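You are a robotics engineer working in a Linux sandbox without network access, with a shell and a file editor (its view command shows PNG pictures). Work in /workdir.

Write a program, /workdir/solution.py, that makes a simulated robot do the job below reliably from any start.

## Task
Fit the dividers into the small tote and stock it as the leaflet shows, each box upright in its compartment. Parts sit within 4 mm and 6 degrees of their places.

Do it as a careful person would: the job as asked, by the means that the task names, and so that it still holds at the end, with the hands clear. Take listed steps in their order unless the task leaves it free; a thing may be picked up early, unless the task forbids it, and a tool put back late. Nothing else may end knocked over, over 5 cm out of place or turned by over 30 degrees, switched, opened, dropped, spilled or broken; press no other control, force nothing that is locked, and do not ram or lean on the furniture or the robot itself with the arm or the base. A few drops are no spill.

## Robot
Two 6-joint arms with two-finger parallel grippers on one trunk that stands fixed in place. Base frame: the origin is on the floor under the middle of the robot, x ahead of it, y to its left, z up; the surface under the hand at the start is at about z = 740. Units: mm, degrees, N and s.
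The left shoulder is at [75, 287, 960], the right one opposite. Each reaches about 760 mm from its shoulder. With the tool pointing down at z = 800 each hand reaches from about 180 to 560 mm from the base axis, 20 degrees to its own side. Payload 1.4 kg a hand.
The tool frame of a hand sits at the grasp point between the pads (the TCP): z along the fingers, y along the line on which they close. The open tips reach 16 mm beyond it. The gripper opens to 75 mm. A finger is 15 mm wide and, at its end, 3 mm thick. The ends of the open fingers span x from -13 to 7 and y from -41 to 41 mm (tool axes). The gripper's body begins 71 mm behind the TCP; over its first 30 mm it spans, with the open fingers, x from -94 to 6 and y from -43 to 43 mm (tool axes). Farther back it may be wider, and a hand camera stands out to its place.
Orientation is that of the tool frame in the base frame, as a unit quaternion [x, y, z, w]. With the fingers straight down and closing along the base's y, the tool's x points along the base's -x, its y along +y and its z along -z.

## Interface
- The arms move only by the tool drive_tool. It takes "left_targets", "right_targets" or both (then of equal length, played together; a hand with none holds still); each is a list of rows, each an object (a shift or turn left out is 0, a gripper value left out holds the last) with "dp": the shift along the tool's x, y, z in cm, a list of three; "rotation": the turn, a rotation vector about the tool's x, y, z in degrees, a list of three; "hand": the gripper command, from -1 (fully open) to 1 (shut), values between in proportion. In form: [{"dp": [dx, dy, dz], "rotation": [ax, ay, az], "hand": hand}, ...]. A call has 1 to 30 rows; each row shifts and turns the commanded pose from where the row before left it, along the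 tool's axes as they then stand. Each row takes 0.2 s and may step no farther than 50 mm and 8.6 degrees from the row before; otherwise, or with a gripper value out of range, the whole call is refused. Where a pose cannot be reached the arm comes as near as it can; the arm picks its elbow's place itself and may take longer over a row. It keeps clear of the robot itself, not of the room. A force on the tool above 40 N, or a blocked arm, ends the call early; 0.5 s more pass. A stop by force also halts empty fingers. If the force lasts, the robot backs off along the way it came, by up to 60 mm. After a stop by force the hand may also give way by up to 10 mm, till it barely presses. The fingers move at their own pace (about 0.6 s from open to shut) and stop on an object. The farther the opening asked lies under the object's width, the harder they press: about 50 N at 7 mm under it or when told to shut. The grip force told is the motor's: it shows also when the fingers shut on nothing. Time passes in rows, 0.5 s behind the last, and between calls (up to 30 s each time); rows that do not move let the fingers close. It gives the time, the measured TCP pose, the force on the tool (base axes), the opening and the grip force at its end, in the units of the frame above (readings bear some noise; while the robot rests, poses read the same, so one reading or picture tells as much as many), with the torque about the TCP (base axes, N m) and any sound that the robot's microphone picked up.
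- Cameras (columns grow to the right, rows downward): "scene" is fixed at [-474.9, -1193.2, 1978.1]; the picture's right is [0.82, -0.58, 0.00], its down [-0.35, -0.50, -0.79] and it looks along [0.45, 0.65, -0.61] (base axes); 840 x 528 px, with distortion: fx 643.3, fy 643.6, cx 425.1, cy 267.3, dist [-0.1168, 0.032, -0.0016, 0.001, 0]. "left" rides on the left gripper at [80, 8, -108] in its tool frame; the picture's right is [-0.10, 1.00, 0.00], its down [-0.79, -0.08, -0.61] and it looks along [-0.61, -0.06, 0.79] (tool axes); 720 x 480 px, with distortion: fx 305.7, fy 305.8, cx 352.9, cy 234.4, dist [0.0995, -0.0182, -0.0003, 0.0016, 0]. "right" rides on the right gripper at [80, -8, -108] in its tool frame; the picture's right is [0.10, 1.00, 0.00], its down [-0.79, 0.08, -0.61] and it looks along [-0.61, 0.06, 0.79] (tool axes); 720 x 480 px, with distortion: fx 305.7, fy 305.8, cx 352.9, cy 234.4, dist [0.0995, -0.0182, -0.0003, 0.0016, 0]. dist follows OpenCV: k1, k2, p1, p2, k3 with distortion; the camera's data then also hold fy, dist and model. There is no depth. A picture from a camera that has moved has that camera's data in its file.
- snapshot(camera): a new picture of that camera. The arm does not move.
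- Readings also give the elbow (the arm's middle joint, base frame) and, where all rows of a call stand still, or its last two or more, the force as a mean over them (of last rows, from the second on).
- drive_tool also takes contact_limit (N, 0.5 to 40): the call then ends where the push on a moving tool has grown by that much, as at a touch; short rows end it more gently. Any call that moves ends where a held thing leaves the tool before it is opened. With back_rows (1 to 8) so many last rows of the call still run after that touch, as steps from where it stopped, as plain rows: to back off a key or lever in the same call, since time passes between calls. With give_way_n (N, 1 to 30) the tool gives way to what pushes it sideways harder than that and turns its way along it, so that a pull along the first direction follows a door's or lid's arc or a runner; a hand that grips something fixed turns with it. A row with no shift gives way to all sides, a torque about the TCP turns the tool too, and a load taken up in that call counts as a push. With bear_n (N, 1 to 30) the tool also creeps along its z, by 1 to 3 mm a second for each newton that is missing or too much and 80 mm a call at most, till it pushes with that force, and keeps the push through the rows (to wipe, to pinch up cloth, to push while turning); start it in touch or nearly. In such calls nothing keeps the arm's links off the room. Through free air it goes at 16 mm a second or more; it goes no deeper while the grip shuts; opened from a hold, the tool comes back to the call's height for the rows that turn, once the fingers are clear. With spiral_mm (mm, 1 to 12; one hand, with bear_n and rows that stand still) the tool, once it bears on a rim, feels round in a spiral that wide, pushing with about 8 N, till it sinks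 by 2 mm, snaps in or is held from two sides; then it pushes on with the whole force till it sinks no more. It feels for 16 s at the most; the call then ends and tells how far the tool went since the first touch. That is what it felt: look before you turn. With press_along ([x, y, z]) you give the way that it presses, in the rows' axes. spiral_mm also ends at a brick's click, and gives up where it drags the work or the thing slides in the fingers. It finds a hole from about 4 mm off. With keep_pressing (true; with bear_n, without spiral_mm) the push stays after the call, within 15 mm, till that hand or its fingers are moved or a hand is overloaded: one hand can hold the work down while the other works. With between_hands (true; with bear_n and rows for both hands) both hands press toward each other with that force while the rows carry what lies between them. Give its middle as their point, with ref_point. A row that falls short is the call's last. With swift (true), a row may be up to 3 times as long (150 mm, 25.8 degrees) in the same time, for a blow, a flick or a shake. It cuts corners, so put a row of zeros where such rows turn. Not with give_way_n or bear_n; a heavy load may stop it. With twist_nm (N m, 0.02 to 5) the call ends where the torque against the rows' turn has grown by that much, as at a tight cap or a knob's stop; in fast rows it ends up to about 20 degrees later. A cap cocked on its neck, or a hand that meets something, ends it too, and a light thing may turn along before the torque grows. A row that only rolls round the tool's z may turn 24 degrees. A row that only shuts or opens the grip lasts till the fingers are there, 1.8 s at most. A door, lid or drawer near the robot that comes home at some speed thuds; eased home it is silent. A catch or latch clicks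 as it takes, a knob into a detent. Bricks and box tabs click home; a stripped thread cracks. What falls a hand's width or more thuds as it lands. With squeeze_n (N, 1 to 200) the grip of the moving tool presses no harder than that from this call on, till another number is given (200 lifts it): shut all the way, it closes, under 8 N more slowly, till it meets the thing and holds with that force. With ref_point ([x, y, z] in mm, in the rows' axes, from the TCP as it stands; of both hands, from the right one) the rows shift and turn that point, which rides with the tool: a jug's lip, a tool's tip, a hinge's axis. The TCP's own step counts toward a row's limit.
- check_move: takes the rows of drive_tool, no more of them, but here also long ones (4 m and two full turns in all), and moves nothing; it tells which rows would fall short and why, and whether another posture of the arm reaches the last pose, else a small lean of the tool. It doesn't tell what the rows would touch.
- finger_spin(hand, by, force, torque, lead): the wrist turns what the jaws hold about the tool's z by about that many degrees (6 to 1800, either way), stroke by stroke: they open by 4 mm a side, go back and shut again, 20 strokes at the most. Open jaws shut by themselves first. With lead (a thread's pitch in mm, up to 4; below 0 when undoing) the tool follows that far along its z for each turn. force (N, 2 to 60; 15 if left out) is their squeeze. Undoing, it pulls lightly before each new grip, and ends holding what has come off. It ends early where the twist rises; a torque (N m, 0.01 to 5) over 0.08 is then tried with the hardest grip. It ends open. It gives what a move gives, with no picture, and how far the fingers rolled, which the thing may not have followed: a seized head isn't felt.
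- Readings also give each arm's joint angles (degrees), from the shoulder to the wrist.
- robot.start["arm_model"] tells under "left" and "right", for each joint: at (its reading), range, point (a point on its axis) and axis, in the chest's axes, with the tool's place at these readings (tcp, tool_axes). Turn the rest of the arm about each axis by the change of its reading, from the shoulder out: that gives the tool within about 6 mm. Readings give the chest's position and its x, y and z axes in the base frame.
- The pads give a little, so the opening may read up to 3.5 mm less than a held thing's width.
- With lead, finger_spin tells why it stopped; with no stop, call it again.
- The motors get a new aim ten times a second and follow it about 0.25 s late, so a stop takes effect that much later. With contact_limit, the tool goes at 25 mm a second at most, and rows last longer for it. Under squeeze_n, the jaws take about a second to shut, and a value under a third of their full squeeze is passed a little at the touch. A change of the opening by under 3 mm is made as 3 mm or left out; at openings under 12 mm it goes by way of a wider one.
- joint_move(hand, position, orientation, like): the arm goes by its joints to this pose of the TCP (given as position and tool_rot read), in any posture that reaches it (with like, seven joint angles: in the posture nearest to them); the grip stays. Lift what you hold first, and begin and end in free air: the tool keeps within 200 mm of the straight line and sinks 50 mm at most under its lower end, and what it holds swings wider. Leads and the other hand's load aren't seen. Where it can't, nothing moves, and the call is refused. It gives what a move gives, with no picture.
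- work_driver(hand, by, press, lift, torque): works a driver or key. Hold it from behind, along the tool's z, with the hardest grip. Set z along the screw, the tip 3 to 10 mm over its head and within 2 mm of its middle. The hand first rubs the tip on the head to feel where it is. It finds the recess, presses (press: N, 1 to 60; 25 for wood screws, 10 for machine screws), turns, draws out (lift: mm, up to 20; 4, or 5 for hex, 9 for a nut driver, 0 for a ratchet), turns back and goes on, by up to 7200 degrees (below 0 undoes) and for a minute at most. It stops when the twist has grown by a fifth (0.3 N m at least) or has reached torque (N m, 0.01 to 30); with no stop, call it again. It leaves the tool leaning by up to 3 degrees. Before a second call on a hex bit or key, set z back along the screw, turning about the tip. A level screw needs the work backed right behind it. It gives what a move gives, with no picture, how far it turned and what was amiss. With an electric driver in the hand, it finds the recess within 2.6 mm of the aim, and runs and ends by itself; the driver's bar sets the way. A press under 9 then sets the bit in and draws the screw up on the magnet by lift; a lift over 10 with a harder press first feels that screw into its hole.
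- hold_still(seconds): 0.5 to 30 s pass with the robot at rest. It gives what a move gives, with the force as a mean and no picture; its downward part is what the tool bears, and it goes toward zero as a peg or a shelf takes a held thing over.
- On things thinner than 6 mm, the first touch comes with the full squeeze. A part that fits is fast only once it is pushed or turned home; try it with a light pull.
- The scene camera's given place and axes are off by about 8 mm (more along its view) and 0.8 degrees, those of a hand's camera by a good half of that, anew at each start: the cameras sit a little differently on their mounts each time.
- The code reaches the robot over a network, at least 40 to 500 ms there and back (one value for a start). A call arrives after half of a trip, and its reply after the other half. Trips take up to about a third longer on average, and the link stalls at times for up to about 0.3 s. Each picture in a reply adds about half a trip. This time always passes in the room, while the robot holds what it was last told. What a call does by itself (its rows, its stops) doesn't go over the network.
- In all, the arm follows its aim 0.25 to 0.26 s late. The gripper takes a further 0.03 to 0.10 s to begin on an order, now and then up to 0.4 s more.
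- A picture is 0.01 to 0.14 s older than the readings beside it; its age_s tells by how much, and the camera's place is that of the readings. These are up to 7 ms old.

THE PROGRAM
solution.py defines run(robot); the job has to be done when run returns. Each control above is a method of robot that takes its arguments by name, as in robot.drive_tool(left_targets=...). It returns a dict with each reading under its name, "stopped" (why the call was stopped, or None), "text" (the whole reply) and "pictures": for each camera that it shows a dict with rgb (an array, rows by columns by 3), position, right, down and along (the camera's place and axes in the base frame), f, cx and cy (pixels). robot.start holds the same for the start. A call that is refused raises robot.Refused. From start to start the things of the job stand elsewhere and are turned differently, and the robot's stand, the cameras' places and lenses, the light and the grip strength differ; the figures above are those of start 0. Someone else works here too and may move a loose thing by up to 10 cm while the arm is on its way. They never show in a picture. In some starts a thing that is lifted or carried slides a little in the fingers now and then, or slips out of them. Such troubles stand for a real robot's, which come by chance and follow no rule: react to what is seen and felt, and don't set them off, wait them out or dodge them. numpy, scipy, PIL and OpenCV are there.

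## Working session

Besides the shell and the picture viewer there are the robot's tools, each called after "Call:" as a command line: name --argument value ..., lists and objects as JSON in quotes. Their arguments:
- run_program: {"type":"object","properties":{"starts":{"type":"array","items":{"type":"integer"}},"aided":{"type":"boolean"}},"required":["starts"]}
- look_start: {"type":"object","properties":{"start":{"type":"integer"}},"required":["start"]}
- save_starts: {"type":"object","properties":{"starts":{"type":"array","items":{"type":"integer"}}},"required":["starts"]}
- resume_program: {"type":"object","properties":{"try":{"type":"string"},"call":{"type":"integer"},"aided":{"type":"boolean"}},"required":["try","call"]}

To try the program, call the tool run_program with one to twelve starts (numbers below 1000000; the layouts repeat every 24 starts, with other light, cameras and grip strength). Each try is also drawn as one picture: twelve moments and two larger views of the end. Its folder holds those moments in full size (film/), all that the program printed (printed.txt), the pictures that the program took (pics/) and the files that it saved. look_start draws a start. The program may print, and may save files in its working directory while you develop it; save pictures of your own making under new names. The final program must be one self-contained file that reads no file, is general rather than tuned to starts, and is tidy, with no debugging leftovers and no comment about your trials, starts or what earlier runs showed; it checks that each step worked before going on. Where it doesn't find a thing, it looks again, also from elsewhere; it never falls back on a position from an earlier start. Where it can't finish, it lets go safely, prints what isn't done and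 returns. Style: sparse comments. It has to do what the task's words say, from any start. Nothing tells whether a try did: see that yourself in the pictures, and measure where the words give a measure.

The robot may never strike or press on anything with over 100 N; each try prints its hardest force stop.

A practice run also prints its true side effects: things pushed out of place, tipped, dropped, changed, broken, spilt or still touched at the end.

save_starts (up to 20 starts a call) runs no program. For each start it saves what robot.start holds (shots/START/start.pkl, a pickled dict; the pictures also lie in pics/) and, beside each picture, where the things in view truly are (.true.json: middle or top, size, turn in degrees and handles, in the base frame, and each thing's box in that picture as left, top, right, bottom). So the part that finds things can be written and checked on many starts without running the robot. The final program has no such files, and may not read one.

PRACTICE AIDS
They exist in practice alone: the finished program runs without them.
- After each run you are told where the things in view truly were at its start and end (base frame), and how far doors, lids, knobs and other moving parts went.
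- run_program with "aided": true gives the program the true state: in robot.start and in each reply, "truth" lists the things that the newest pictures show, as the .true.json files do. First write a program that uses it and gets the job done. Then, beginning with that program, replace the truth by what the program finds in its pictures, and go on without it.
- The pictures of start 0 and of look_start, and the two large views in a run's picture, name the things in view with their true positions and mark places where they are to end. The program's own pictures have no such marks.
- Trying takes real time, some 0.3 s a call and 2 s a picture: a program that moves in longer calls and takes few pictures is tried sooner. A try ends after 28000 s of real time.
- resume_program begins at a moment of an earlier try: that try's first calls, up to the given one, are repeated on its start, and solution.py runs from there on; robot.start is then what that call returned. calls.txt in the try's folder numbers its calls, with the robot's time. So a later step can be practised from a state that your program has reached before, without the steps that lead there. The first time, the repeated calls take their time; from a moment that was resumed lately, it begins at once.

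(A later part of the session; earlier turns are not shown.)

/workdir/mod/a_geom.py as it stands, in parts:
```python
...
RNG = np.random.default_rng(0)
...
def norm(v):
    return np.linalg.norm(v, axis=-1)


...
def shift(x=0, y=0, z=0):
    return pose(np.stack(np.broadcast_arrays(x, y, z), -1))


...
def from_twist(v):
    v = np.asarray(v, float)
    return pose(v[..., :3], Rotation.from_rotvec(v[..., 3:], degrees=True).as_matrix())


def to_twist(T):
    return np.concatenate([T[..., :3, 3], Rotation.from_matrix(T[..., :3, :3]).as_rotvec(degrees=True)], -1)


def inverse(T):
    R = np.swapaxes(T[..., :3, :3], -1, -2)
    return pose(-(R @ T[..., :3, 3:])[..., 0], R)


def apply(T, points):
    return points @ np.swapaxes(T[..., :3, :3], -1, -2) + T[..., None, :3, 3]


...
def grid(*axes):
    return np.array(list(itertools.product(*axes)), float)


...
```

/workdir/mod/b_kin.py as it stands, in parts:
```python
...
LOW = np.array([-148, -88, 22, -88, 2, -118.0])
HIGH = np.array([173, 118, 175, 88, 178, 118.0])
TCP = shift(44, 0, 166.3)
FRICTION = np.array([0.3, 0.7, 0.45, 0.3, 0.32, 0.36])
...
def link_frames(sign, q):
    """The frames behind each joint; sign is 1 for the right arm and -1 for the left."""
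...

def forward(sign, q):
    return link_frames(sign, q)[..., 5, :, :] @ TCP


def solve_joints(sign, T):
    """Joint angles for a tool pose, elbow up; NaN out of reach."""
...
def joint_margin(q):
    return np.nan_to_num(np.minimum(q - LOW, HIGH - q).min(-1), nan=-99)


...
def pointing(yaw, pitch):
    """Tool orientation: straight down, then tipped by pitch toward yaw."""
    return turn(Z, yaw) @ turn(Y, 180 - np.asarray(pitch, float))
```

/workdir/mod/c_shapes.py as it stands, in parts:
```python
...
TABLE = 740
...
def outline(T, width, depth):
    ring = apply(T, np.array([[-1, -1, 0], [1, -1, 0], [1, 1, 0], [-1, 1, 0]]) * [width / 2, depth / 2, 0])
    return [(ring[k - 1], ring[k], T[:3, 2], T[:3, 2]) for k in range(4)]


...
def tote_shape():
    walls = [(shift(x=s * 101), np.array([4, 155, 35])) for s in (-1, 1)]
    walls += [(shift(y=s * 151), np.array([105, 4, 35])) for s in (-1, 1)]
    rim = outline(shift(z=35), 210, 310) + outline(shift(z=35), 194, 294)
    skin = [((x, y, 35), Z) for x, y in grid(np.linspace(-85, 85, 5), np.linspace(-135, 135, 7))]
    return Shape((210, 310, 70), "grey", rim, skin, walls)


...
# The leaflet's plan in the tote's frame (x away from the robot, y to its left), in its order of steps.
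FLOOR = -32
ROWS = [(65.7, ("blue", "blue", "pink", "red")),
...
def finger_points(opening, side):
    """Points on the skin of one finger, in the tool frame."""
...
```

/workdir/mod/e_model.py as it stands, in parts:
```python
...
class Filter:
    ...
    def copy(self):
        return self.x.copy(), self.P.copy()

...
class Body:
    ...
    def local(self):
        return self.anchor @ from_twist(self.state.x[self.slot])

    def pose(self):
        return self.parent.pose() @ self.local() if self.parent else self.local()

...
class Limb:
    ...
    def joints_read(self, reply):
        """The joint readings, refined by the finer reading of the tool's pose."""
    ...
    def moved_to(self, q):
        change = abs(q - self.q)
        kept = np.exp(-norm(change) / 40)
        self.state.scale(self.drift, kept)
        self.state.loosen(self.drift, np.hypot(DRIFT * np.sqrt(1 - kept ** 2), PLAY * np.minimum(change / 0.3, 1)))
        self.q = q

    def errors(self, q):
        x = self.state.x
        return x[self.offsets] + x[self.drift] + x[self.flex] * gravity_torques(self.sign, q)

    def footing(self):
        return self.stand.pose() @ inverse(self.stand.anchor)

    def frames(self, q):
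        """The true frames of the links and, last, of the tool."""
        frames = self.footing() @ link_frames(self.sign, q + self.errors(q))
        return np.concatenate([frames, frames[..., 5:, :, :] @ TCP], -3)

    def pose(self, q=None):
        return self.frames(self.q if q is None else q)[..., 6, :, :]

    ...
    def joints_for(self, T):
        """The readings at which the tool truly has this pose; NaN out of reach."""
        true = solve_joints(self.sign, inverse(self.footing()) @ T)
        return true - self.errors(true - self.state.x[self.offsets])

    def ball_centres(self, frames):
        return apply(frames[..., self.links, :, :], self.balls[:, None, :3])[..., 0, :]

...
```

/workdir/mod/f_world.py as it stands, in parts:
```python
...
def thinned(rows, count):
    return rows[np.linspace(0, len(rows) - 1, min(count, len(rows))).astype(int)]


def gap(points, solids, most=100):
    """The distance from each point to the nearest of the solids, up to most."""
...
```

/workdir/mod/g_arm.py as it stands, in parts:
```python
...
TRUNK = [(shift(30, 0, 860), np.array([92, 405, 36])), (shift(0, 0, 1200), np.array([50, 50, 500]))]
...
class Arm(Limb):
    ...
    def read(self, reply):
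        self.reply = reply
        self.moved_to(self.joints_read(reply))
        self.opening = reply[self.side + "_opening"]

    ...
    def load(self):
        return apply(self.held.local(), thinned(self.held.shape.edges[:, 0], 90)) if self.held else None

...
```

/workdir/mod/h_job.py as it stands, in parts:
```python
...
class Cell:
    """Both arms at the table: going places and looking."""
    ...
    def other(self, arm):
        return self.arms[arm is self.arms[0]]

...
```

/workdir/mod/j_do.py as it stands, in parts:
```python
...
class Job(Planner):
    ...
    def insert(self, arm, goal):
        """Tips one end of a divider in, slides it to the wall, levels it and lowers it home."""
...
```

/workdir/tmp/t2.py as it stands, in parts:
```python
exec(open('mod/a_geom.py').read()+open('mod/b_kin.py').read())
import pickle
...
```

View /workdir/tmp/a.png

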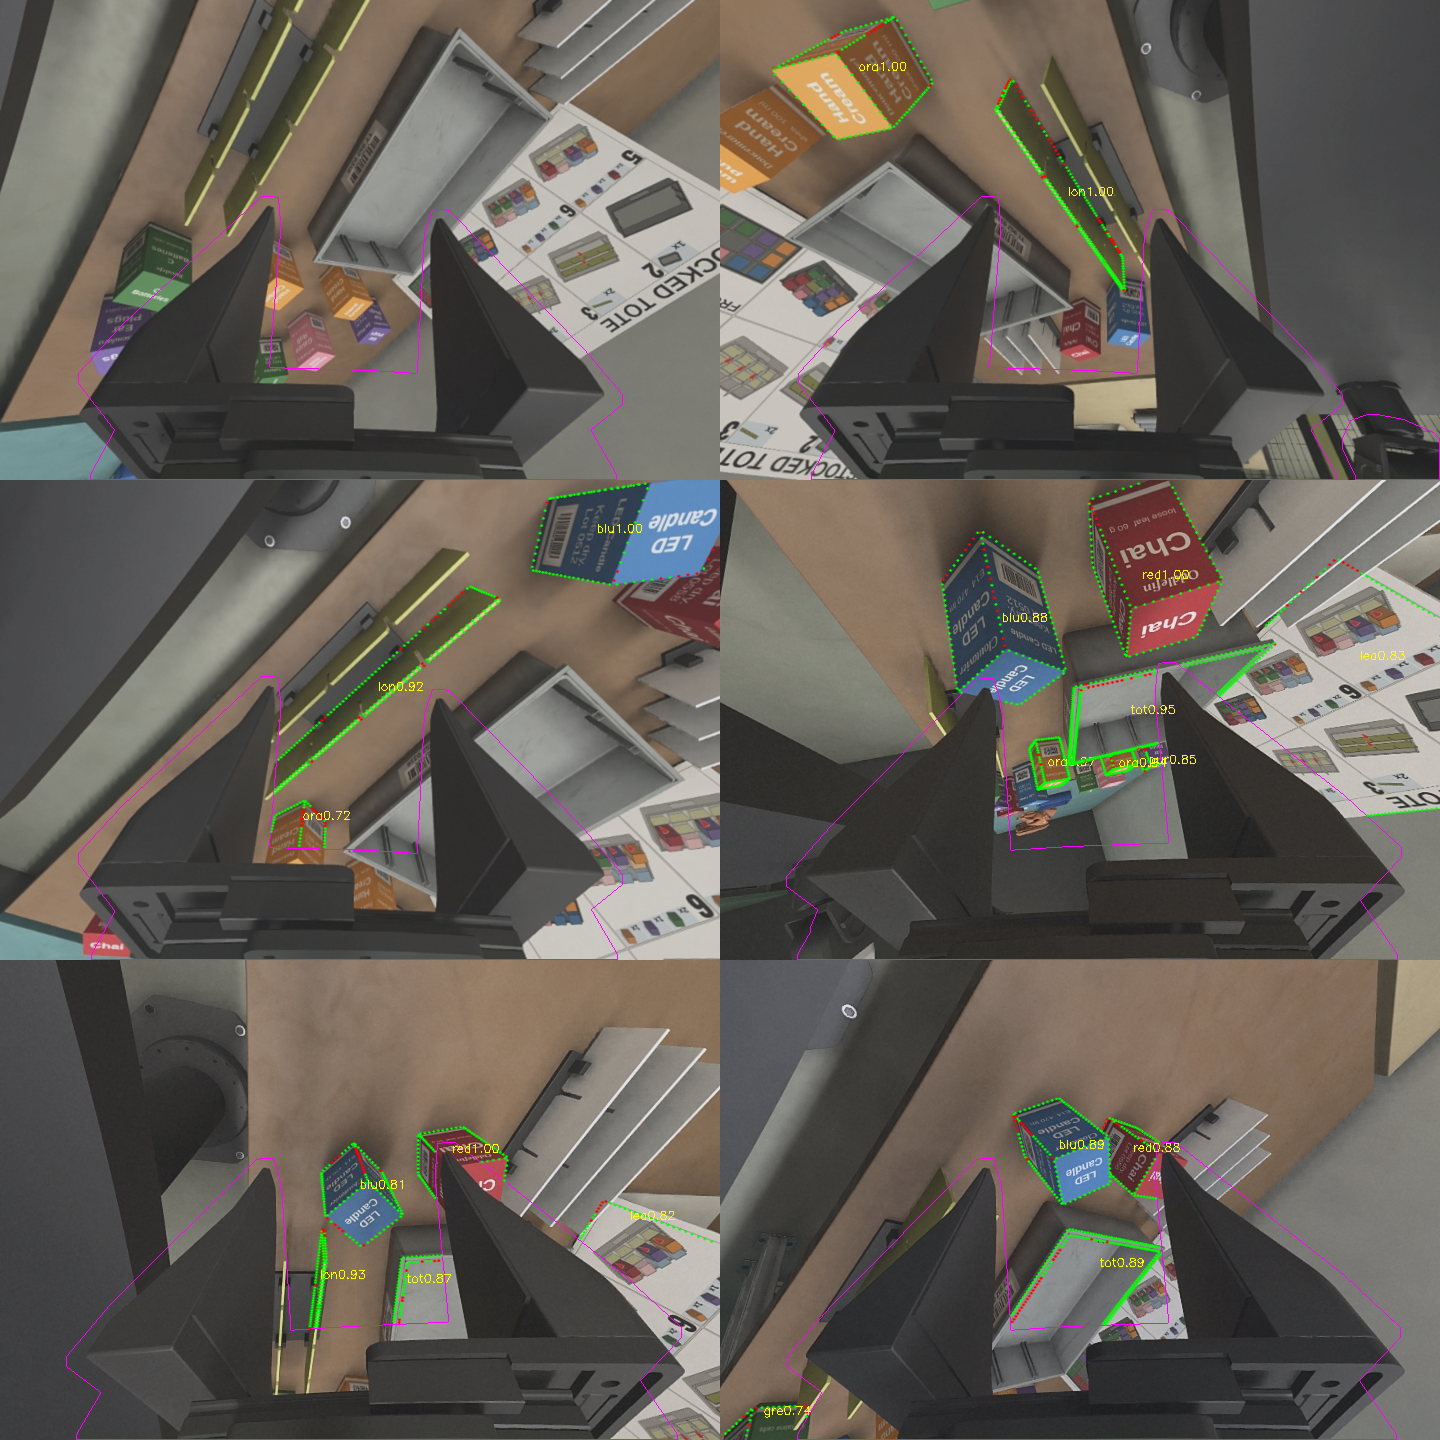

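```bash
cd /workdir && cat > tmp/p2.py <<'E'
exec(open('/workdir/tmp/lib.py').read())
S=np.load('tmp/p1.npy')
class R: pass
r=R();r.start=pickle.load(open('shots/0/start.pkl','rb'));c=Cell(r)
for op in (24,70):
  A=S[S[:,1]==op]
  rows=[]
  for sign,_,y,yaw,pitch,z,x in A:
    arm=c.arms[int(sign<0)]
    T=shift(x,y,z)@pointing(yaw,pitch)
    q=solve_joints(arm.sign,T)
    o=[]
    for opn in (op,75):
        P=np.vstack([finger_points(opn,s) for s in(-1,1)])
        g=gap(apply(T,P),TRUNK[:1]);o+=[g.min(),*P[g.argmin()]]
    if np.isnan(q).any(): continue
    g=gap(arm.ball_centres(arm.frames(q)),TRUNK[:1],300)-np.where(arm.links>2,arm.balls[:,3],-99)
    rows.append([sign,y,yaw,pitch,z,x,*o,g.min(),g.argmin()])
  rows=np.array(rows);rows=rows[np.argsort(rows[:,4])]
  np.set_printoptions(precision=0,suppress=True,linewidth=220,threshold=100000)
  print(rows[::3])
E
python tmp/p2.py
```

```text
[[   1. -167.  104.  -18.  796.  232.   48.  -94.   38.  -64.   23.  -94.   64.  -64.   36.   26.]
 [   1.   18.  104.   18.  798.  208.   33.  -94.   38.  -64.    8.  -94.   64.  -64.   24.   26.]
 [   1. -113.   75.  -25.  801.  196.   43.    7.   38.  -64.   18.    7.   64.  -64.   35.   41.]
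 [  -1. -193. -102.   18.  802.  204.   30.  -94.  -38.  -64.    5.  -94.  -64.  -64.   21.   22.]
 [  -1.   81.  -97.   14.  803.  203.   33.  -94.  -38.  -64.    8.  -94.  -64.  -64.   23.   22.]
 [   1.   97.   91.   13.  805.  202.   40.  -94.   38.  -64.   15.  -94.   64.  -64.   28.   26.]
 [   1.  -67.   81.    4.  808.  200.   39.    7.   38.  -64.   13.    7.   64.  -64.   28.   41.]
 [   1. -150.   94.   -5.  810.  207.   40.  -94.   38.  -64.   14.  -94.   64.  -64.   28.   26.]
 [  -1.  126. -105.   35.  812.  195.   29.  -94.  -36.  -52.    6.  -81.  -62.  -52.   25.   27.]
 [   1.   42.   91.   22.  816.  198.   38.  -56.   38.  -64.   12.  -56.   64.  -64.   25.   41.]
 [  -1.   -6.  -82.   47.  818.  207.   41.    7.  -38.  -64.   15.    7.  -64.  -64.   27.   37.]
 [   1.  -59.   72.  -20.  818.  191.   38.    7.   38.  -64.   13.    7.   64.  -64.   30.   41.]
 [   1.  -71.   78.   50.  820.  211.   40.    7.   38.  -64.   16.    7.   64.  -64.   27.   41.]
 [  -1.  -69. -102.   -8.  823.  212.   32.  -94.  -38.  -64.    7.  -94.  -64.  -64.   22.   22.]
 [  -1.  135.  -80.   20.  825.  196.   32.    7.  -38.  -64.    7.    7.  -64.  -64.   20.   37.]
 [  -1.  -35.  -79.   54.  826.  211.   41.    7.  -38.  -64.   16.    7.  -64.  -64.   27.   37.]
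 [   1.    7.   94.    7.  827.  191.   26.  -94.   38.  -64.    1.  -94.   62.  -52.   19.   26.]
 [  -1.  156.   75.  -15.  829.  189.   33.    7.   38.  -64.    8.    7.   64.  -64.   25.   41.]
 [   1.  -43.   75.   -1.  831.  190.   30.    7.   38.  -64.    5.    7.   64.  -64.   23.   41.]
 [  -1.  -97.  -97.   37.  832.  190.   32.  -44.  -36.  -52.    8.  -31.  -62.  -52.   23.   37.]
 [  -1.   33. -104.   22.  834.  190.   26.  -69.  -36.  -52.    4.  -44.  -62.  -52.   25.   32.]
 [   1.  -47.   84.   35.  836.  194.   30.    7.   38.  -64.    4.    7.   64.  -64.   18.   41.]
 [  -1.  -76.  -98.   46.  838.  189.   34.  -31.  -36.  -52.    8.  -31.  -62.  -52.   24.   37.]
 [   1.   78.   79.   24.  840.  190.   25.    7.   38.  -64.   -0.    7.   64.  -64.   18.   41.]
 [  -1.  -94.  -77.   24.  843.  189.   23.    7.  -38.  -64.    1.    7.  -62.  -52.   18.   37.]
 [   1.  -72.   79.  -25.  844.  184.   30.    7.   36.  -52.    5.    7.   62.  -52.   23.   41.]
 [   1. -132.   86.    0.  845.  185.   27.    7.   36.  -52.    2.    7.   62.  -52.   24.   41.]
 [   1.  -82.   93.   31.  845.  186.   28.    7.   38.  -64.    3.    7.   64.  -64.   21.   41.]
 [   1.  -64.   83.   18.  847.  185.   24.    7.   38.  -64.   -1.    7.   62.  -52.   22.   41.]
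 [  -1.   78.  -92.  -12.  848.  188.   24.  -94.  -38.  -64.   -2.  -94.  -64.  -64.   14.   22.]
 [   1. -139.   80.   43.  850.  188.   20.    7.   38.  -64.   -3.    7.   64.  -64.   12.   41.]
 [  -1. -170.  -94.   14.  851.  184.   27.  -18.  -36.  -52.    4.    7.  -62.  -52.   27.   37.]
 [   1. -198.   98.   23.  853.  184.   29.   -6.   36.  -52.    5.    7.   62.  -52.   29.   41.]
 [   1.   91.   81.   36.  854.  185.   20.    7.   38.  -64.   -3.    7.   62.  -52.   18.   41.]
 [   1.   52.   80.   34.  856.  184.   19.    7.   38.  -64.   -2.    7.   62.  -52.   18.   41.]
 [   1.  -34.   94.   15.  857.  183.   28.    7.   36.  -52.    7.  -19.   54.  -38.   31.   41.]
 [  -1.   93.  -89.  -22.  859.  183.   24.  -56.  -38.  -64.   -1.  -69.  -64.  -64.   12.   22.]
 [  -1.  138.  -98.  -33.  860.  217.   41.  -94.  -38.  -64.   15.  -94.  -64.  -64.   28.   22.]
 [   1. -157.  272.  -30.  863.  183.   26.  -44.  -38.  -64.    1.  -44.  -64.  -64.   15.   27.]
 [   1. -127.  107.    5.  864.  184.   21.  -58.   29.  -38.    4.  -40.   50.  -26.   37.   31.]
 [  -1.   35. -104.   25.  865.  182.   32.  -40.  -24.  -26.   10.  -28.  -50.  -26.   38.   37.]
 [  -1.  156. -100.  -36.  866.  219.   40.  -94.  -38.  -64.   15.  -94.  -64.  -64.   28.   22.]
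 [  -1.  124.  -75.    6.  867.  180.   28.    7.  -29.  -38.    8.    7.  -50.  -26.   39.   37.]
 [   1. -198.   96.  -11.  868.  182.   14.  -94.   36.  -52.   -1.  -58.   54.  -38.   20.   26.]
 [   1. -150.  103.  -31.  869.  184.    0.  -94.   38.  -64.  -22.  -94.   62.  -52.  -12.   26.]
 [  -1.  -66.  -93.    0.  870.  180.   28.  -58.  -29.  -38.    6.  -40.  -50.  -26.   40.   22.]
 [   1.   55.  102.    9.  872.  180.   28.  -40.   24.  -26.    8.  -28.   50.  -26.   44.   41.]
 [  -1.  165.  -86.   11.  874.  179.   31.    7.  -29.  -38.    7.    7.  -50.  -26.   44.   37.]
 [  -1.  193.  -78.   56.  878.  168.    5.    7.  -36.  -52.   -8.    7.  -50.  -26.    1.   52.]]
[[   1. -147.  -46.   -8.  795.  206.   42.    7.  -61.  -64.   40.    7.  -64.  -64.   22.   52.]
 [  -1.  228.  -90.   25.  796.  225.   42.  -94.  -61.  -64.   39.  -94.  -64.  -64.   52.   27.]
 [  -1.  420.  -20.    2.  798.  192.   41.    7.  -61.  -64.   40.    7.  -64.  -64.   37.   52.]
 [   1. -193.   89.    6.  799.  225.   42.    7.   61.  -64.   39.    7.   64.  -64.   52.   41.]
 [   1. -118.   56.  -19.  799.  207.   42.    7.   59.  -52.   40.    7.   62.  -52.   57.   41.]
 [  -1.  279.   19.    2.  800.  197.   46.    7.   61.  -64.   45.    7.   64.  -64.    0.   52.]
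 [  -1.  109.   26.   19.  801.  214.   40.    7.   61.  -64.   39.    7.   64.  -64.  -31.   52.]
 [   1. -106.   68.   29.  803.  233.   40.    7.   61.  -64.   38.    7.   64.  -64.   46.   52.]
 [  -1.  427.   77.  -13.  804.  206.   48.    7.   59.  -52.   47.    7.   62.  -52.   57.   52.]
 [  -1.  179.  -19.    6.  806.  194.   39.    7.  -61.  -64.   38.    7.  -64.  -64.   -1.   52.]
 [   1. -120.  122.  -14.  806.  271.   40.  -94.   61.  -64.   38.  -94.   64.  -64.   52.   26.]
 [  -1.  343.  -74.    2.  807.  222.   39.    7.  -61.  -64.   36.    7.  -64.  -64.   51.   37.]
 [  -1.  355.  -64.   26.  808.  231.   39.    7.  -61.  -64.   37.    7.  -64.  -64.   49.   37.]
 [  -1.  419.   -5.   22.  809.  195.   38.    7.  -61.  -64.   38.    7.  -64.  -64.   12.   52.]
 [   1. -425.   64.   -2.  811.  217.   38.    7.   61.  -64.   36.    7.   64.  -64.   52.   41.]
 [  -1.  358.  -77.  -13.  811.  218.   38.    7.  -61.  -64.   36.    7.  -64.  -64.   51.   37.]
 [   1. -166.  -32.   -8.  814.  194.   41.    7.  -59.  -52.   39.    7.  -62.  -52.   30.   52.]
 [  -1.  340.   58.  -15.  817.  207.   39.    7.   61.  -64.   36.    7.   64.  -64.   53.   41.]
 [  -1.  417.  -23.    8.  818.  195.   35.    7.  -61.  -64.   34.    7.  -64.  -64.   39.   37.]
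 [  -1.  464.  111.   17.  820.  210.   42.    7.   61.  -64.   40.    7.   64.  -64.   52.   41.]
 [   1. -204.   13.   -3.  821.  180.   41.    7.   59.  -52.   41.    7.   62.  -52.   30.   52.]
 [  -1.  153. -151.    3.  821.  232.    1.  -94.  -61.  -64.   -0.  -94.  -64.  -64.   11.   22.]
 [  -1.  251.    0.   -8.  823.  200.   70.    7.   39.    8.   70.    7.   42.    8.   38.   52.]
 [  -1.  106. -130.   20.  823.  219.   11.  -94.  -59.  -52.   10.  -94.  -62.  -52.   33.   22.]
 [   1. -137.  149.  -20.  825.  290.   42.  -94.   61.  -64.   41.  -94.   64.  -64.   46.   26.]
 [  -1.  288.  -15.    4.  826.  226.   78.    7.  -61.  -64.   78.    7.  -64.  -64.   26.   52.]
 [   1. -166.  -22.    9.  829.  194.   33.    7.  -61.  -64.   32.    7.  -64.  -64.   17.   52.]
 [   1. -454.  -28.  -14.  831.  158.   45.    7.   35.   15.   46.    7.   38.   15.   59.   52.]
 [  -1.  379.   58.   23.  832.  216.   26.    7.   61.  -64.   24.    7.   64.  -64.    3.   52.]
 [  -1.  298. -108.   -9.  832.  231.   19.  -94.  -61.  -64.   16.  -94.  -64.  -64.   31.   22.]
 [  -1.  329.  -43.  -20.  833.  199.   43.    7.  -38.   15.   41.    7.  -40.   15.   61.   37.]
 [   1. -176.  -29.   17.  837.  198.   24.    7.  -61.  -64.   22.    7.  -64.  -64.    9.   52.]
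 [  -1.  456.  -37.   -1.  839.  196.   34.    7.  -61.  -64.   32.    7.  -64.  -64.   49.   37.]
 [   1. -415.   74.   -7.  840.  209.   30.    7.   61.  -64.   27.    7.   64.  -64.   45.   41.]
 [   1. -161.  -11.  -12.  842.  180.   41.    7.  -38.   15.   41.    7.  -40.   15.   60.   37.]
 [  -1.  300.  -66.  -16.  843.  205.   32.    7.  -59.  -52.   30.    7.  -62.  -52.   50.   37.]
 [  -1.  310.   43.   21.  844.  200.   16.    7.   61.  -64.   15.    7.   64.  -64.   10.   52.]
 [   1. -270.  107.  -17.  847.  223.   11.  -94.   61.  -64.    9.  -94.   64.  -64.   23.   26.]
 [   1. -221.  -43.   25.  850.  200.   15.    7.  -61.  -64.   14.    7.  -64.  -64.    5.   52.]
 [   1. -363.   27.   -9.  851.  190.   43.    7.   38.   15.   41.    7.   40.   15.   59.   41.]
 [  -1.  444.  -38.   26.  853.  198.   20.    7.  -59.  -52.   18.    7.  -62.  -52.   37.   37.]
 [  -1.  374.  -33.   28.  853.  195.   15.    7.  -61.  -64.   14.    7.  -64.  -64.   24.   37.]
 [   1. -476.   21.    2.  856.  166.   27.    7.   59.  -52.   24.    7.   62.  -52.   48.   41.]
 [  -1.  427.    0.  -16.  857.  175.   43.    7.  -35.   15.   43.    7.  -38.   15.   71.   37.]
 [   1. -136.  -57.  -11.  858.  200.   34.    7.  -59.  -52.   32.    7.  -62.  -52.   55.   37.]
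 [   1. -179.  141.    3.  860.  201.    6.  -58.   52.  -38.    5.  -58.   54.  -38.   30.   26.]
 [   1. -239.  -26.   -6.  863.  189.   42.    7.  -52.  -38.   41.    7.  -54.  -38.   62.   37.]
 [   1. -242.   54.   -3.  867.  200.   35.    7.   52.  -38.   33.    7.   54.  -38.   58.   41.]
 [   1. -101.    6.   -1.  870.  176.   43.    7.   38.   15.   42.    7.   40.   15.   62.   41.]
 [  -1.  171.  -43.   13.  873.  204.   37.    7.  -52.  -38.   36.    7.  -54.  -38.   54.   52.]
 [   1. -144.   -7.   16.  874.  172.   29.    7.  -52.  -38.   29.    7.  -54.  -38.   46.   37.]
 [  -1.  175.  -44.   -3.  875.  193.   35.    7.  -47.  -26.   33.    7.  -50.  -26.   63.   37.]
 [   1. -371.   15.    3.  878.  150.   10.    7.   42.  -14.    9.    7.   44.  -14.   47.   41.]]
```

```bash
cd /workdir && cat > tmp/p3.py <<'E'
exec(open('/workdir/tmp/lib.py').read())
from scipy.optimize import least_squares
S=np.load('tmp/p1.npy')
class R: pass
r=R();r.start=pickle.load(open('shots/0/start.pkl','rb'));c=Cell(r)
FP=[];BC=[];RR=[];info=[]
for sign,op,y,yaw,pitch,z,x in S:
    arm=c.arms[int(sign<0)]
    T=shift(x,y,z)@pointing(yaw,pitch)
    q=solve_joints(arm.sign,T)
    if np.isnan(q).any(): continue
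    P=np.vstack([finger_points(op,s) for s in(-1,1)])
    FP.append(apply(T,P));BC.append(arm.ball_centres(arm.frames(q))[arm.links>2]);info.append([sign,op,y,yaw,pitch,z,x])
rad=arm.balls[arm.links>2,3]
FP,BC,info=map(np.array,(FP,BC,info))
def dist(P,p):
    xf,zt,zb,yw=p[:4]
    d=np.stack([P[...,0]-xf,np.maximum(P[...,2]-zt,zb-P[...,2]),abs(P[...,1])-yw],-1)
    return norm(np.maximum(d,0))+np.minimum(d.max(-1),0)
def res(p):
    return np.minimum(dist(FP,p).min(1)-p[4],(dist(BC,p)-rad).min(1)-p[5])
for p0 in ([122,896,824,405,40,10],[140,870,840,405,25,10],[130,880,850,430,30,20]):
    s=least_squares(res,p0,loss='soft_l1',f_scale=2);e=res(s.x);print(s.x,np.percentile(e,[1,5,25,50,75,95,99]))
np.set_printoptions(precision=0,suppress=True,linewidth=220,threshold=100000)
k=np.argsort(-abs(e))[:25];print(np.column_stack([info[k],e[k],dist(FP,s.x).min(1)[k],(dist(BC,s.x)-rad).min(1)[k],(dist(BC,s.x)-rad).argmin(1)[k]]))
E
python tmp/p3.py
```

```text
[218.88 916.26 748.42 489.13 -54.29 -63.53] [-2.91 -2.08 -0.84 -0.05  0.88  3.3  26.41]
[200.72 898.11 762.59 470.98 -36.14 -45.37] [-2.9  -2.1  -0.83 -0.05  0.85  3.31 26.42]
[199.05 896.37 789.38 470.12 -34.4  -43.65] [-2.94 -2.04 -0.88 -0.09  0.93  3.63 26.34]
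[[   1.   70. -242.   18.   15.  850.  247.   45.   10.   22.   28.]
 [   1.   70. -330.  -18.    2.  823.  229.   37.    2.    6.   24.]
 [  -1.   70.  288.  -15.    4.  826.  226.   35.    1.    4.   24.]
 [  -1.   70.  251.    0.   -8.  823.  200.   26.   -8.    1.   28.]
 [  -1.   70.  210.   -5.   28.  833.  235.   23.   -5.  -20.   39.]
 [   1.   70. -277.   25.    8.  841.  220.   22.  -12.    7.   28.]
 [   1.   70. -325.  -29.   -5.  849.  211.   20.  -15.   14.   24.]
 [  -1.   70.  265.   12.   14.  808.  216.   17.  -17.  -20.   28.]
 [   1.   70. -383.  -17.   12.  796.  213.   12.  -22.  -22.   24.]
 [  -1.   70.  247.  -33.    1.  823.  209.    9.  -25.  -11.   24.]
 [  -1.   70.  171.  -43.   13.  873.  204.    9.  -25.   38.   24.]
 [   1.   70. -254.   25.    7.  804.  211.    8.  -26.  -22.   28.]
 [   1.   70. -389.  -55.    9.  864.  208.    7.  -28.   30.   24.]
 [  -1.   70.  386.    5.  -19.  814.  179.    7.  -28.   -9.   28.]
 [   1.   70. -286. -119.   -8.  847.  220.    4.  -31.    1.    9.]
 [   1.   70. -424.  -41.   29.  807.  274.   -4.    7.  -47.   39.]
 [   1.   24.  -62.   87.   13.  817.  198.    4.  -31.  -18.   26.]
 [  -1.   70.  279.   19.    2.  800.  197.    3.  -31.  -27.   28.]
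 [  -1.   24.   78.  -92.  -12.  848.  188.    3.  -31.   -4.    9.]
 [  -1.   70.  464.  111.   17.  820.  210.    3.  -31.  -16.   28.]
 [   1.   70. -319. -133.  -20.  830.  281.   -3.  -37.  -29.    9.]
 [   1.   24. -167.  104.  -18.  796.  232.    3.  -30.  -41.   13.]
 [   1.   70. -251.  -63.   -8.  861.  200.   -3.  -37.   17.    9.]
 [   1.   70. -177.  -15.   -8.  856.  180.   -3.  -37.   19.   19.]
 [   1.   24.   85.  102.   -7.  844.  195.    3.  -32.   -1.   10.]]
```

```bash
cd /workdir && cat tmp/mm.py; python tmp/mm.py tmp/a.png 2 1 runs/010_start5/v024.jpg runs/010_start5/v025.jpg runs/010_start5/v040.jpg runs/010_start5/v052.jpg runs/010_start5/v075.jpg runs/010_start5/v087.jpg
```

```text
import sys,cv2,numpy as np
out=sys.argv[1]; cols=int(sys.argv[2]); sc=float(sys.argv[3])
ims=[]
for f in sys.argv[4:]:
    im=cv2.imread(f); im=cv2.resize(im,(int(720*sc),int(480*sc)),interpolation=cv2.INTER_CUBIC if sc>1 else cv2.INTER_AREA)
    cv2.putText(im,f.split('/')[-1][:-4],(5,20),0,.6,(0,255,255),1); ims.append(im)
while len(ims)%cols: ims.append(np.zeros_like(ims[0]))
cv2.imwrite(out,np.vstack([np.hstack(ims[i:i+cols]) for i in range(0,len(ims),cols)]))
```

View /workdir/tmp/a.png

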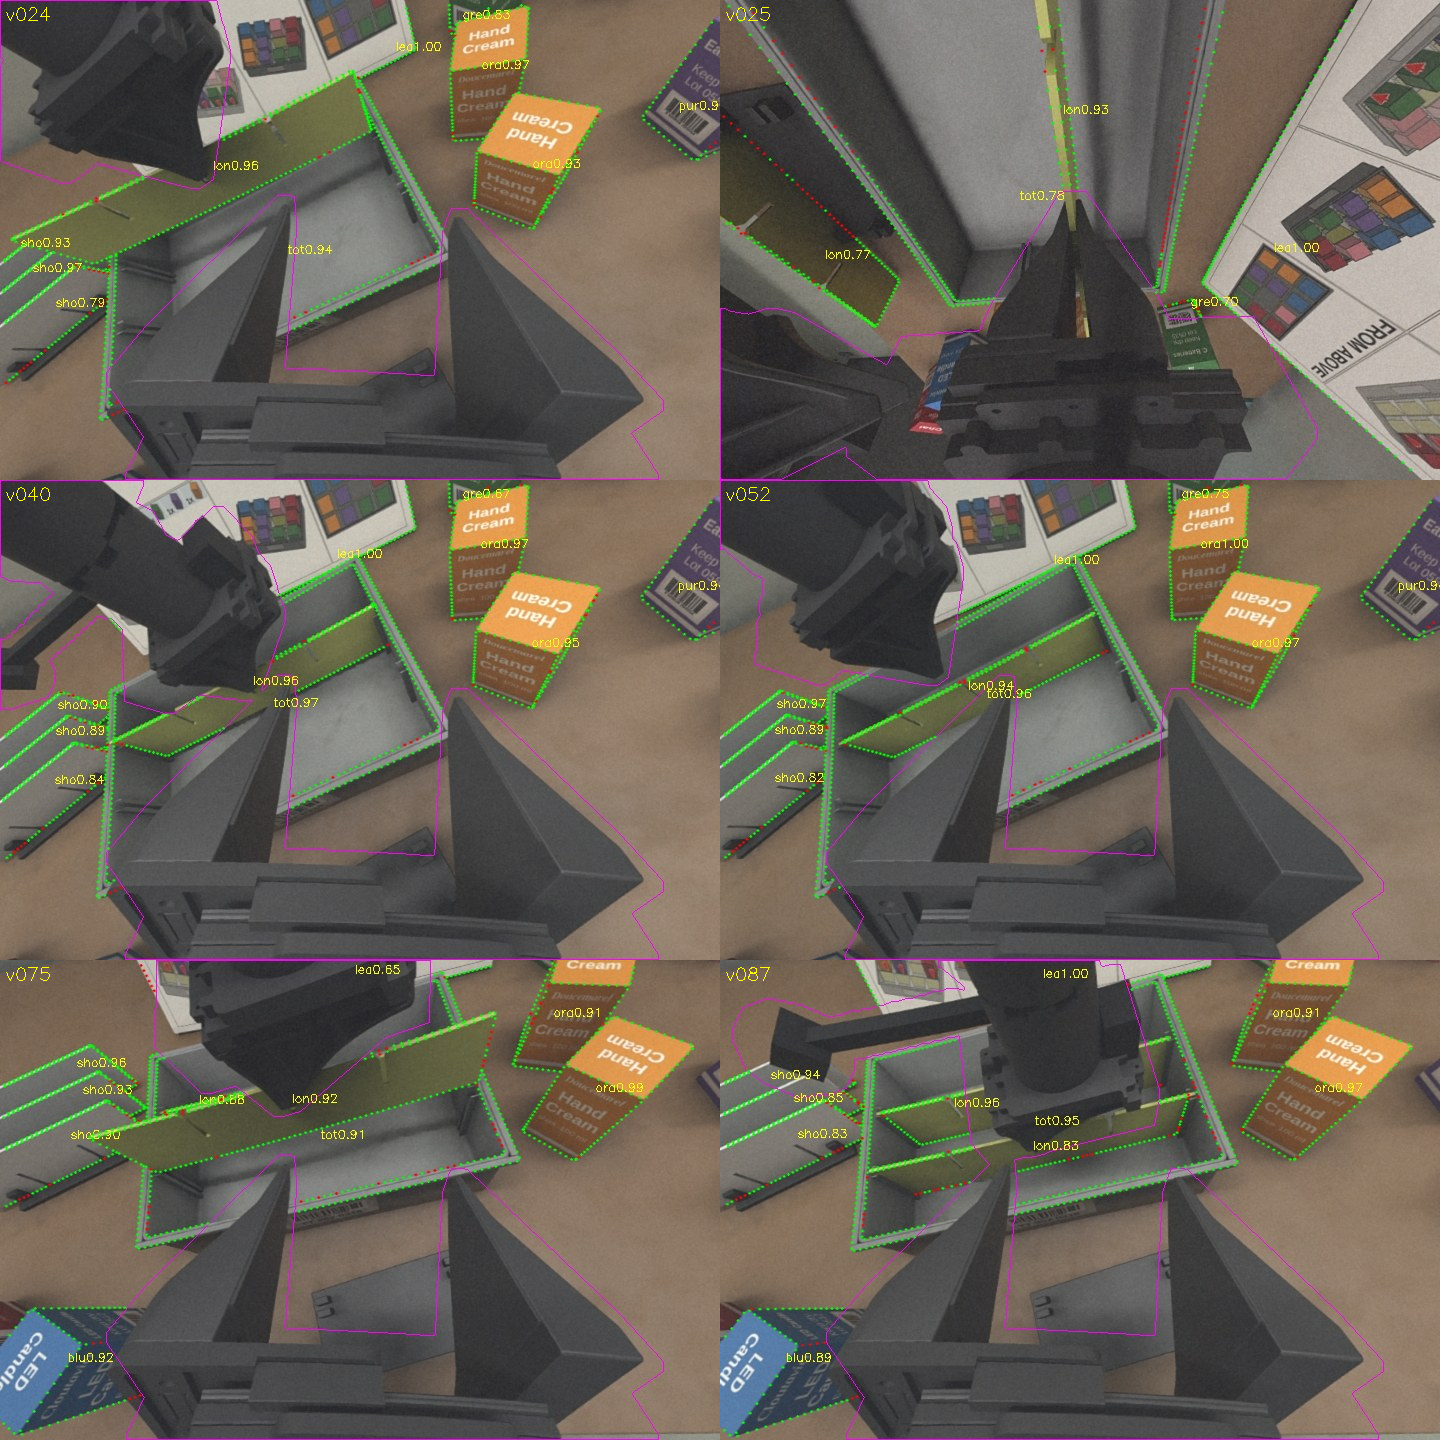

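```bash
cd /workdir && cat > tmp/p4.py <<'E'
exec(open('/workdir/tmp/p3.py').read().split('def dist')[0])
def boxd(P,c,h):
    d=abs(P-c)-h
    return norm(np.maximum(d,0))+np.minimum(d.max(-1),0)
plate=np.minimum(boxd(FP,np.array([30,0,830]),np.array([134.6,435,32])).min(1),(boxd(BC,np.array([30,0,830]),np.array([134.6,435,32]))-rad+9).min(1))
print(np.percentile(plate,[0,1,5,25,50,75,95,99]))
k=plate>5
cam=BC[:,-1].copy();cam[:,1]=(cam[:,1]+300*info[:,0])*info[:,0]
np.set_printoptions(precision=0,suppress=True,linewidth=220,threshold=100000)
o=np.argsort(np.hypot(cam[:,0]-60,cam[:,1]))[:45]
print(np.column_stack([info,plate,cam,np.hypot(cam[:,0]-60,cam[:,1])])[o])
print(np.column_stack([info,plate,cam,np.hypot(cam[:,0]-60,cam[:,1])])[k])
print(np.column_stack([info,plate])[plate<-4])
E
python tmp/p4.py
```

```text
[-3.87 -2.92 -2.1  -0.85 -0.08  0.83  3.53 26.48]
[[   1.   70. -254.   25.    7.  804.  211.    9.  122.   -4.  914.   63.]
 [  -1.   70.  279.   19.    2.  800.  197.    4.  107.   44.  917.   65.]
 [  -1.   70.  265.   12.   14.  808.  216.   18.  102.   51.  904.   66.]
 [   1.   70. -383.  -17.   12.  796.  213.   12.  105.  -59.  896.   74.]
 [   1.   24. -186.   77.   26.  878.  155.   -0.  133.  -17.  949.   75.]
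 [   1.   70. -277.   25.    8.  841.  220.   26.  129.  -29.  949.   75.]
 [  -1.   70.  343.    2.  -19.  877.  160.   -1.  116.  -49. 1020.   75.]
 [  -1.   70.  241.   12.   -2.  809.  180.   -1.   97.   68.  933.   77.]
 [  -1.   70.  247.  -33.    1.  823.  209.    9.  137.   -3.  942.   77.]
 [  -1.   70.  288.  -15.    4.  826.  226.   39.  136.  -19.  941.   78.]
 [  -1.   70.  322.  -24.   10.  855.  186.   -2.   90.  -72.  959.   79.]
 [   1.   70. -330.  -18.    2.  823.  229.   40.  139.   -9.  940.   79.]
 [   1.   70. -242.   18.   15.  850.  247.   55.  138.   14.  943.   80.]
 [   1.   70. -325.  -29.   -5.  849.  211.   21.  140.    5.  977.   80.]
 [  -1.   70.  251.    0.   -8.  823.  200.   26.  129.   41.  954.   80.]
 [   1.   70. -389.  -55.    9.  864.  208.    7.  140.   -7.  970.   81.]
 [  -1.   70.  171.  -43.   13.  873.  204.    9.  127.   46.  971.   81.]
 [  -1.   70.  310.   43.   21.  844.  200.   -1.  103.   69.  927.   81.]
 [  -1.   70.  210.   -5.   28.  833.  235.   23.  101.   71.  897.   82.]
 [   1.   70. -204.   13.   -3.  821.  180.   -1.  103.   71.  947.   83.]
 [  -1.   70.  206.   -5.    0.  817.  177.    0.   89.   78.  938.   83.]
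 [  -1.   70.  379.   58.   23.  832.  216.    2.  141.   25.  910.   85.]
 [   1.   70. -338.   19.   -1.  857.  184.    0.  104.  -73.  979.   85.]
 [  -1.   70.  258.  -49.   27.  850.  203.   -2.  122.  -65.  918.   90.]
 [  -1.   70.  315.  -30.   -6.  839.  190.   -1.  129.  -59.  969.   91.]
 [  -1.   70.  179.  -19.    6.  806.  194.   -1.  101.   81.  916.   91.]
 [  -1.   24.  193.  -78.   56.  878.  168.   -1.  144.  -41.  873.   93.]
 [  -1.   70.  361.  -14.   12.  852.  180.   -3.   74.  -96.  951.   97.]
 [  -1.   70.  140.  -35.   13.  865.  190.   -1.  102.   88.  962.   98.]
 [   1.   70. -217.  -10.   -7.  798.  179.    1.  106.   88.  928.   99.]
 [   1.   70. -242.   54.   -3.  867.  200.   -0.  159.  -11.  993.   99.]
 [   1.   70. -175.   16.    1.  825.  185.    0.  101.   92.  945.  101.]
 [   1.   70. -130.   45.   25.  826.  217.   -0.  130.   73.  899.  101.]
 [   1.   70. -249.   46.  -11.  839.  199.    0.  161.   -0.  975.  101.]
 [  -1.   70.  175.  -44.   -3.  875.  193.   -2.  140.   64. 1001.  102.]
 [   1.   70. -371.   15.    3.  878.  150.    0.   60. -103.  993.  103.]
 [   1.   70. -239.  -26.   -6.  863.  189.    0.  118.   87.  992.  104.]
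 [   1.   24. -189.   76.   22.  847.  186.    0.  164.  -13.  927.  105.]
 [  -1.   70.  160.  -12.   25.  855.  181.   -1.   54.  106.  927.  106.]
 [   1.   70. -215.  -15.   -5.  811.  180.   -2.  104.   97.  939.  107.]
 [  -1.   70.  317.  -34.  -15.  811.  194.   -1.  154.  -53.  951.  108.]
 [  -1.   70.  422.   28.  -13.  832.  157.   -0.  103. -102.  970.  110.]
 [  -1.   70.  340.   58.  -15.  817.  207.   -0.  172.    1.  957.  112.]
 [   1.   24. -139.   80.   43.  850.  188.    2.  171.   15.  879.  112.]
 [   1.   70. -424.  -41.   29.  807.  274.   -4.  166.  -42.  870.  114.]]
[[   1.   70. -389.  -55.    9.  864.  208.    7.  140.   -7.  970.   81.]
 [  -1.   70.  265.   12.   14.  808.  216.   18.  102.   51.  904.   66.]
 [  -1.   70.  171.  -43.   13.  873.  204.    9.  127.   46.  971.   81.]
 [   1.   70. -330.  -18.    2.  823.  229.   40.  139.   -9.  940.   79.]
 [   1.   70. -383.  -17.   12.  796.  213.   12.  105.  -59.  896.   74.]
 [   1.   70. -254.   25.    7.  804.  211.    9.  122.   -4.  914.   63.]
 [  -1.   70.  251.    0.   -8.  823.  200.   26.  129.   41.  954.   80.]
 [   1.   70. -277.   25.    8.  841.  220.   26.  129.  -29.  949.   75.]
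 [  -1.   70.  210.   -5.   28.  833.  235.   23.  101.   71.  897.   82.]
 [   1.   70. -242.   18.   15.  850.  247.   55.  138.   14.  943.   80.]
 [  -1.   70.  247.  -33.    1.  823.  209.    9.  137.   -3.  942.   77.]
 [   1.   70. -325.  -29.   -5.  849.  211.   21.  140.    5.  977.   80.]
 [  -1.   70.  288.  -15.    4.  826.  226.   39.  136.  -19.  941.   78.]]
[]
```

```bash
cd /workdir && cp -r mod src/mod_v1 && python - <<'E'
import re
def sub(f,a,b,n=1):
    s=open(f).read();assert s.count(a)>=1,(f,a);open(f,'w').write(s.replace(a,b) if n==0 else s.replace(a,b,n))
sub('mod/b_kin.py','''    return np.nan_to_num(np.minimum(q - LOW, HIGH - q).min(-1), nan=-99)
''','''    """Degrees to the nearest joint limit, or half the mm of reach that are left."""
    slack = 516 * (1 - np.cos(np.radians(q[..., 2] - 13.8) / 2)) - 1.3
    return np.nan_to_num(np.minimum(np.minimum(q - LOW, HIGH - q).min(-1), slack / 2), nan=-99)
''')
sub('mod/c_shapes.py','FLOOR = -32','FLOOR = -31')
sub('mod/c_shapes.py','''    rim = outline(''','''    walls += [(shift(x, y, -3), np.array([7, 5, 32])) for x, y in grid((-32.8, 32.8), (-142, 142))]
    rim = outline(''')
E
cat > mod/g_arm.py <<'E'
# ---------------------------------------------------------------- moving

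DITHER = np.outer([1.6, -1.6, 1.3, -1.1, 0.9, -0.7, 0.4, 0], FRICTION * [1, 1, -1, 1, 1, 1])
PARKED = np.array([-35, -12, 105, 70, 90, 0.0])
# What the robot keeps clear of by its own readings: its plate, its column and the arms' feet.
TRUNK = [(shift(30, 0, 830), np.array([139, 440, 36])), (shift(0, 0, 1200), np.array([65, 65, 500])),
         *[(shift(60, y, 930), np.array([68, 68, 70])) for y in (-300, 300)]]


class Mishap(Exception):
    """A step did not go as planned; the job takes stock and goes on."""


class Arm(Limb):
    def __init__(self, robot, state, side):
        super().__init__(state, side, robot.start)
        self.robot = robot
        self.aim, self.bias, self.in_step = self.q, np.zeros(6), False

    def read(self, reply):
        self.moved_to(self.joints_read(reply))
        self.opening = reply[self.side + "_opening"]

    def send(self, rows, **options):
        for k in range(0, len(rows), 30):
            reply = self.robot.drive_tool(**{self.side + "_targets": rows[k:k + 30]}, **options)
            self.read(reply)
            trouble = reply["stopped"] or next((key for key in reply if "out of reach" in key), None)
            if trouble:
                self.aim, self.bias, self.in_step = self.q, np.zeros(6), False
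                raise Mishap(f"{self.side} arm: {trouble}")

    def resync(self):
        """Makes the commanded pose known, at the start and after a stop."""
        T = forward(self.sign, self.q)
        self.aim, self.in_step = self.q, True
        try:
            self.read(self.robot.joint_move(hand=self.side, position=T[:3, 3].tolist(),
                                            orientation=Rotation.from_matrix(T[:3, :3]).as_quat().tolist(),
                                            like=np.insert(self.q, 2, 0).tolist()))
        except self.robot.Refused:
            self.in_step = False

    def drive(self, waypoints, speed=40):
        """Goes through joint waypoints, in rows of at most speed mm."""
        if not self.in_step:
            self.resync()
        path = [self.aim]
        for q in waypoints:
            way = forward(self.sign, np.linspace(path[-1], q, 9))
            steps = to_twist(inverse(way[:-1]) @ way[1:])
            count = 8 * max(norm(steps[:, :3]).max() / speed, norm(steps[:, 3:]).max() / min(speed / 5, 8))
            path += list(np.linspace(path[-1], q, 1 + max(1, int(np.ceil(count))))[1:])
        poses = forward(self.sign, np.array(path))
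        self.aim = path[-1]
        self.send([{"dp": (step[:3] / 10).tolist(), "rotation": step[3:].tolist()}
                   for step in to_twist(inverse(poses[:-1]) @ poses[1:])])

    def set_opening(self, opening, **options):
        self.send([{"hand": float(np.clip(1 - opening / 37.5, -1, 1))}, {}], **options)

    def reach(self, T):
        q = self.joints_for(T)
        if np.min(joint_margin(q)) < -0.5:
            raise Mishap(f"out of the {self.side} arm's reach")
        return q

    def raised(self, T, height):
        """The pose straight above T, by that height or as far as the arm reaches."""
        rises = shift(z=np.linspace(0, height, 25)) @ T
        return rises[np.cumprod(joint_margin(self.joints_for(rises[1:])) > 2).sum()]

    def glide(self, T, speed=15, dither=DITHER):
        """Goes in a straight line, leading each joint by its friction, and comes to rest there."""
        start = self.pose()
        twist = to_twist(inverse(start) @ T)
        count = int(np.ceil(max(norm(twist[:3]) / speed, norm(twist[3:]) * 5 / speed, 1)))
        line = np.vstack([self.q, self.reach(start @ from_twist(np.arange(1, count + 1)[:, None] / count * twist))])
        lead = FRICTION * np.clip(np.diff(line, axis=0) / 0.2, -1, 1) * 0.8
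        self.drive([*(line[1:] + lead + self.bias), *(line[-1] + self.bias + dither)])
        if len(dither):
            self.learn(line[-1])

    def settle(self, T):
        """Shakes the joints free of their friction at a pose nearby."""
        q = self.reach(T)
        self.drive(q + self.bias + DITHER)
        self.learn(q)

    def learn(self, q):
        self.bias = np.clip(self.bias + 0.4 * np.clip(q - self.q, -FRICTION, FRICTION), -2 * FRICTION, 2 * FRICTION)

    def lift(self, height):
        self.glide(self.raised(self.pose(), height), dither=DITHER[:0])

    def clearance(self, q, solids, opening=None, load=None, between=(), other=None):
        """The room in mm around the arm at each row of joints; the fingers may touch the solids between them."""
        q, opening = np.atleast_2d(q), self.opening if opening is None else opening
        slight = np.vstack([finger_points(opening, side) for side in (-1, 1)] + ([] if load is None else [load]))
        true, read = self.frames(q), with_tool(link_frames(self.sign, q))
        centres, points = self.ball_centres(true), apply(true[:, 6], slight)
        radii, hand = self.balls[:, 3] + np.where(self.links < 3, 10, 4), self.links > 2
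        rooms = [np.minimum(gap(centres, [*solids, *between]), centres[..., 2] - TABLE) - radii,
                 np.minimum(gap(points, solids, 35), points[..., 2] - TABLE),
                 gap(self.ball_centres(read)[:, hand], TRUNK) - radii[hand] + 10,
                 gap(apply(read[:, 6], slight), TRUNK, 35)]
        if other is not None:
            rooms.append((norm(centres[:, :, None] - other[:, :3]) - other[:, 3]).min(2) - radii - 15)
            rooms.append((norm(points[:, ::3, None] - other[:, :3]) - other[:, 3]).min(2) - 15)
        return np.hstack(rooms).min(1)

    def load(self):
        return apply(self.held.local(), thinned(self.held.shape.edges[:, 0], 90)) if self.held else None

    def bulk(self, q=None):
        """Balls (x, y, z, radius) that take in the arm and, with the smallest radius, its fingers and load."""
        frames = self.frames(self.q if q is None else q)
        slight = np.vstack([finger_points(self.opening, side)[::4] for side in (-1, 1)]
                           + ([self.load()[::2]] if self.held else []))
        return np.vstack([np.column_stack([self.ball_centres(frames), self.balls[:, 3]]),
                          np.column_stack([apply(frames[6], slight), np.full(len(slight), 4)])])

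    def route(self, goal, solids, other):
        """Joint waypoints that keep the arm and its load clear on the way to the goal, or None."""
        def room(q):
            return self.clearance(q, solids, load=self.load(), other=other)

        ends = np.array([self.q, goal])
        tools, rooms = self.pose(ends), room(ends)

        def free(a, b):
            way = np.linspace(a, b, 2 + int(abs(b - a).max() / 3))
            off = norm(self.pose(way)[:, None, :3, 3] - tools[:, :3, 3])
            return (room(way) >= np.minimum((rooms - 3 + 0.15 * off).min(1), 22)).all()

        if free(self.q, goal):
            return [goal]
        inward = (self.stand.anchor[:3, 3] - tools[:, :3, 3]) * [1, 1, 0]
        for attempt in range(200):
            raised = pose(inward * RNG.uniform(-0.002 * attempt, min(0.02 * attempt, 0.5), (2, 1))
                          + Z * RNG.uniform(20, 60 + 2 * attempt, (2, 1)))
            vias = self.joints_for(raised @ tools) + RNG.normal(size=(2, 6)) * max(attempt - 30, 0) / 8
            if joint_margin(vias).min() > 3 and free(self.q, vias[0]) and free(vias[1], goal):
                middle = vias.mean(0) + (PARKED - vias.mean(0)) * [0, 1, 1, 0, 0, 0] * RNG.uniform(0.2, 1)
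                if free(*vias):
                    return [*vias, goal]
                if free(vias[0], middle) and free(middle, vias[1]):
                    return [vias[0], middle, vias[1], goal]
        return None


E
python - <<'E'
def sub(f,a,b,n=1):
    s=open(f).read();assert s.count(a)>=1,(f,a);open(f,'w').write(s.replace(a,b) if n==0 else s.replace(a,b,n))
sub('/workdir/mod/b_kin.py','''def forward(sign, q):''','''def with_tool(frames):
    return np.concatenate([frames, frames[..., 5:, :, :] @ TCP], -3)


def forward(sign, q):''')
sub('/workdir/mod/e_model.py','''        frames = self.footing() @ link_frames(self.sign, q + self.errors(q))
        return np.concatenate([frames, frames[..., 5:, :, :] @ TCP], -3)
''','''        return with_tool(self.footing() @ link_frames(self.sign, q + self.errors(q)))
''')
E
python - <<'E'
import cv2
im=cv2.imread('/workdir/runs/010_start5/pics/'+sorted(__import__('os').listdir('/workdir/runs/010_start5/pics'))[0])
import glob
fs=sorted(glob.glob('/workdir/runs/010_start5/pics/*.png'));print(len(fs),fs[:3],fs[-3:])
E
cat tmp/zoom.py
```

```text
104 ['/workdir/runs/010_start5/pics/000_left.png', '/workdir/runs/010_start5/pics/000_right.png', '/workdir/runs/010_start5/pics/000_scene.png'] ['/workdir/runs/010_start5/pics/214_left.png', '/workdir/runs/010_start5/pics/217_right.png', '/workdir/runs/010_start5/pics/218_left.png']
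import sys,cv2,numpy as np
# zoom.py out cols size  file:x:y:w ...
out=sys.argv[1]; cols=int(sys.argv[2]); S=int(sys.argv[3]); ims=[]
for a in sys.argv[4:]:
    f,x,y,w=a.split(':'); x,y,w=int(x),int(y),int(w)
    im=cv2.imread(f); im=cv2.copyMakeBorder(im,w,w,w,w,cv2.BORDER_CONSTANT)
    c=im[y+w-w//2:y+w+w//2,x+w-w//2:x+w+w//2].astype(np.float32)
    lo,hi=np.percentile(c,[1,99.5]); c=np.clip((c-lo)/(hi-lo+1e-6)*255,0,255).astype(np.uint8)
    ims.append(cv2.resize(c,(S,S),interpolation=cv2.INTER_CUBIC))
while len(ims)%cols: ims.append(np.zeros_like(ims[0]))
cv2.imwrite(out,np.vstack([np.hstack(ims[i:i+cols]) for i in range(0,len(ims),cols)]))
```

```bash
cd /workdir && fs=($(ls runs/010_start5/pics/*.png | grep -v scene)); echo ${fs[51]} ${fs[74]} ${fs[96]}; python tmp/zoom.py tmp/a.png 3 480 ${fs[74]}:460:150:120 ${fs[74]}:180:220:120 ${fs[74]}:400:335:200 ${fs[95]}:460:150:120 ${fs[95]}:180:220:120 ${fs[95]}:250:190:120
```

```text
runs/010_start5/pics/117_right.png runs/010_start5/pics/164_right.png runs/010_start5/pics/200_right.png
```

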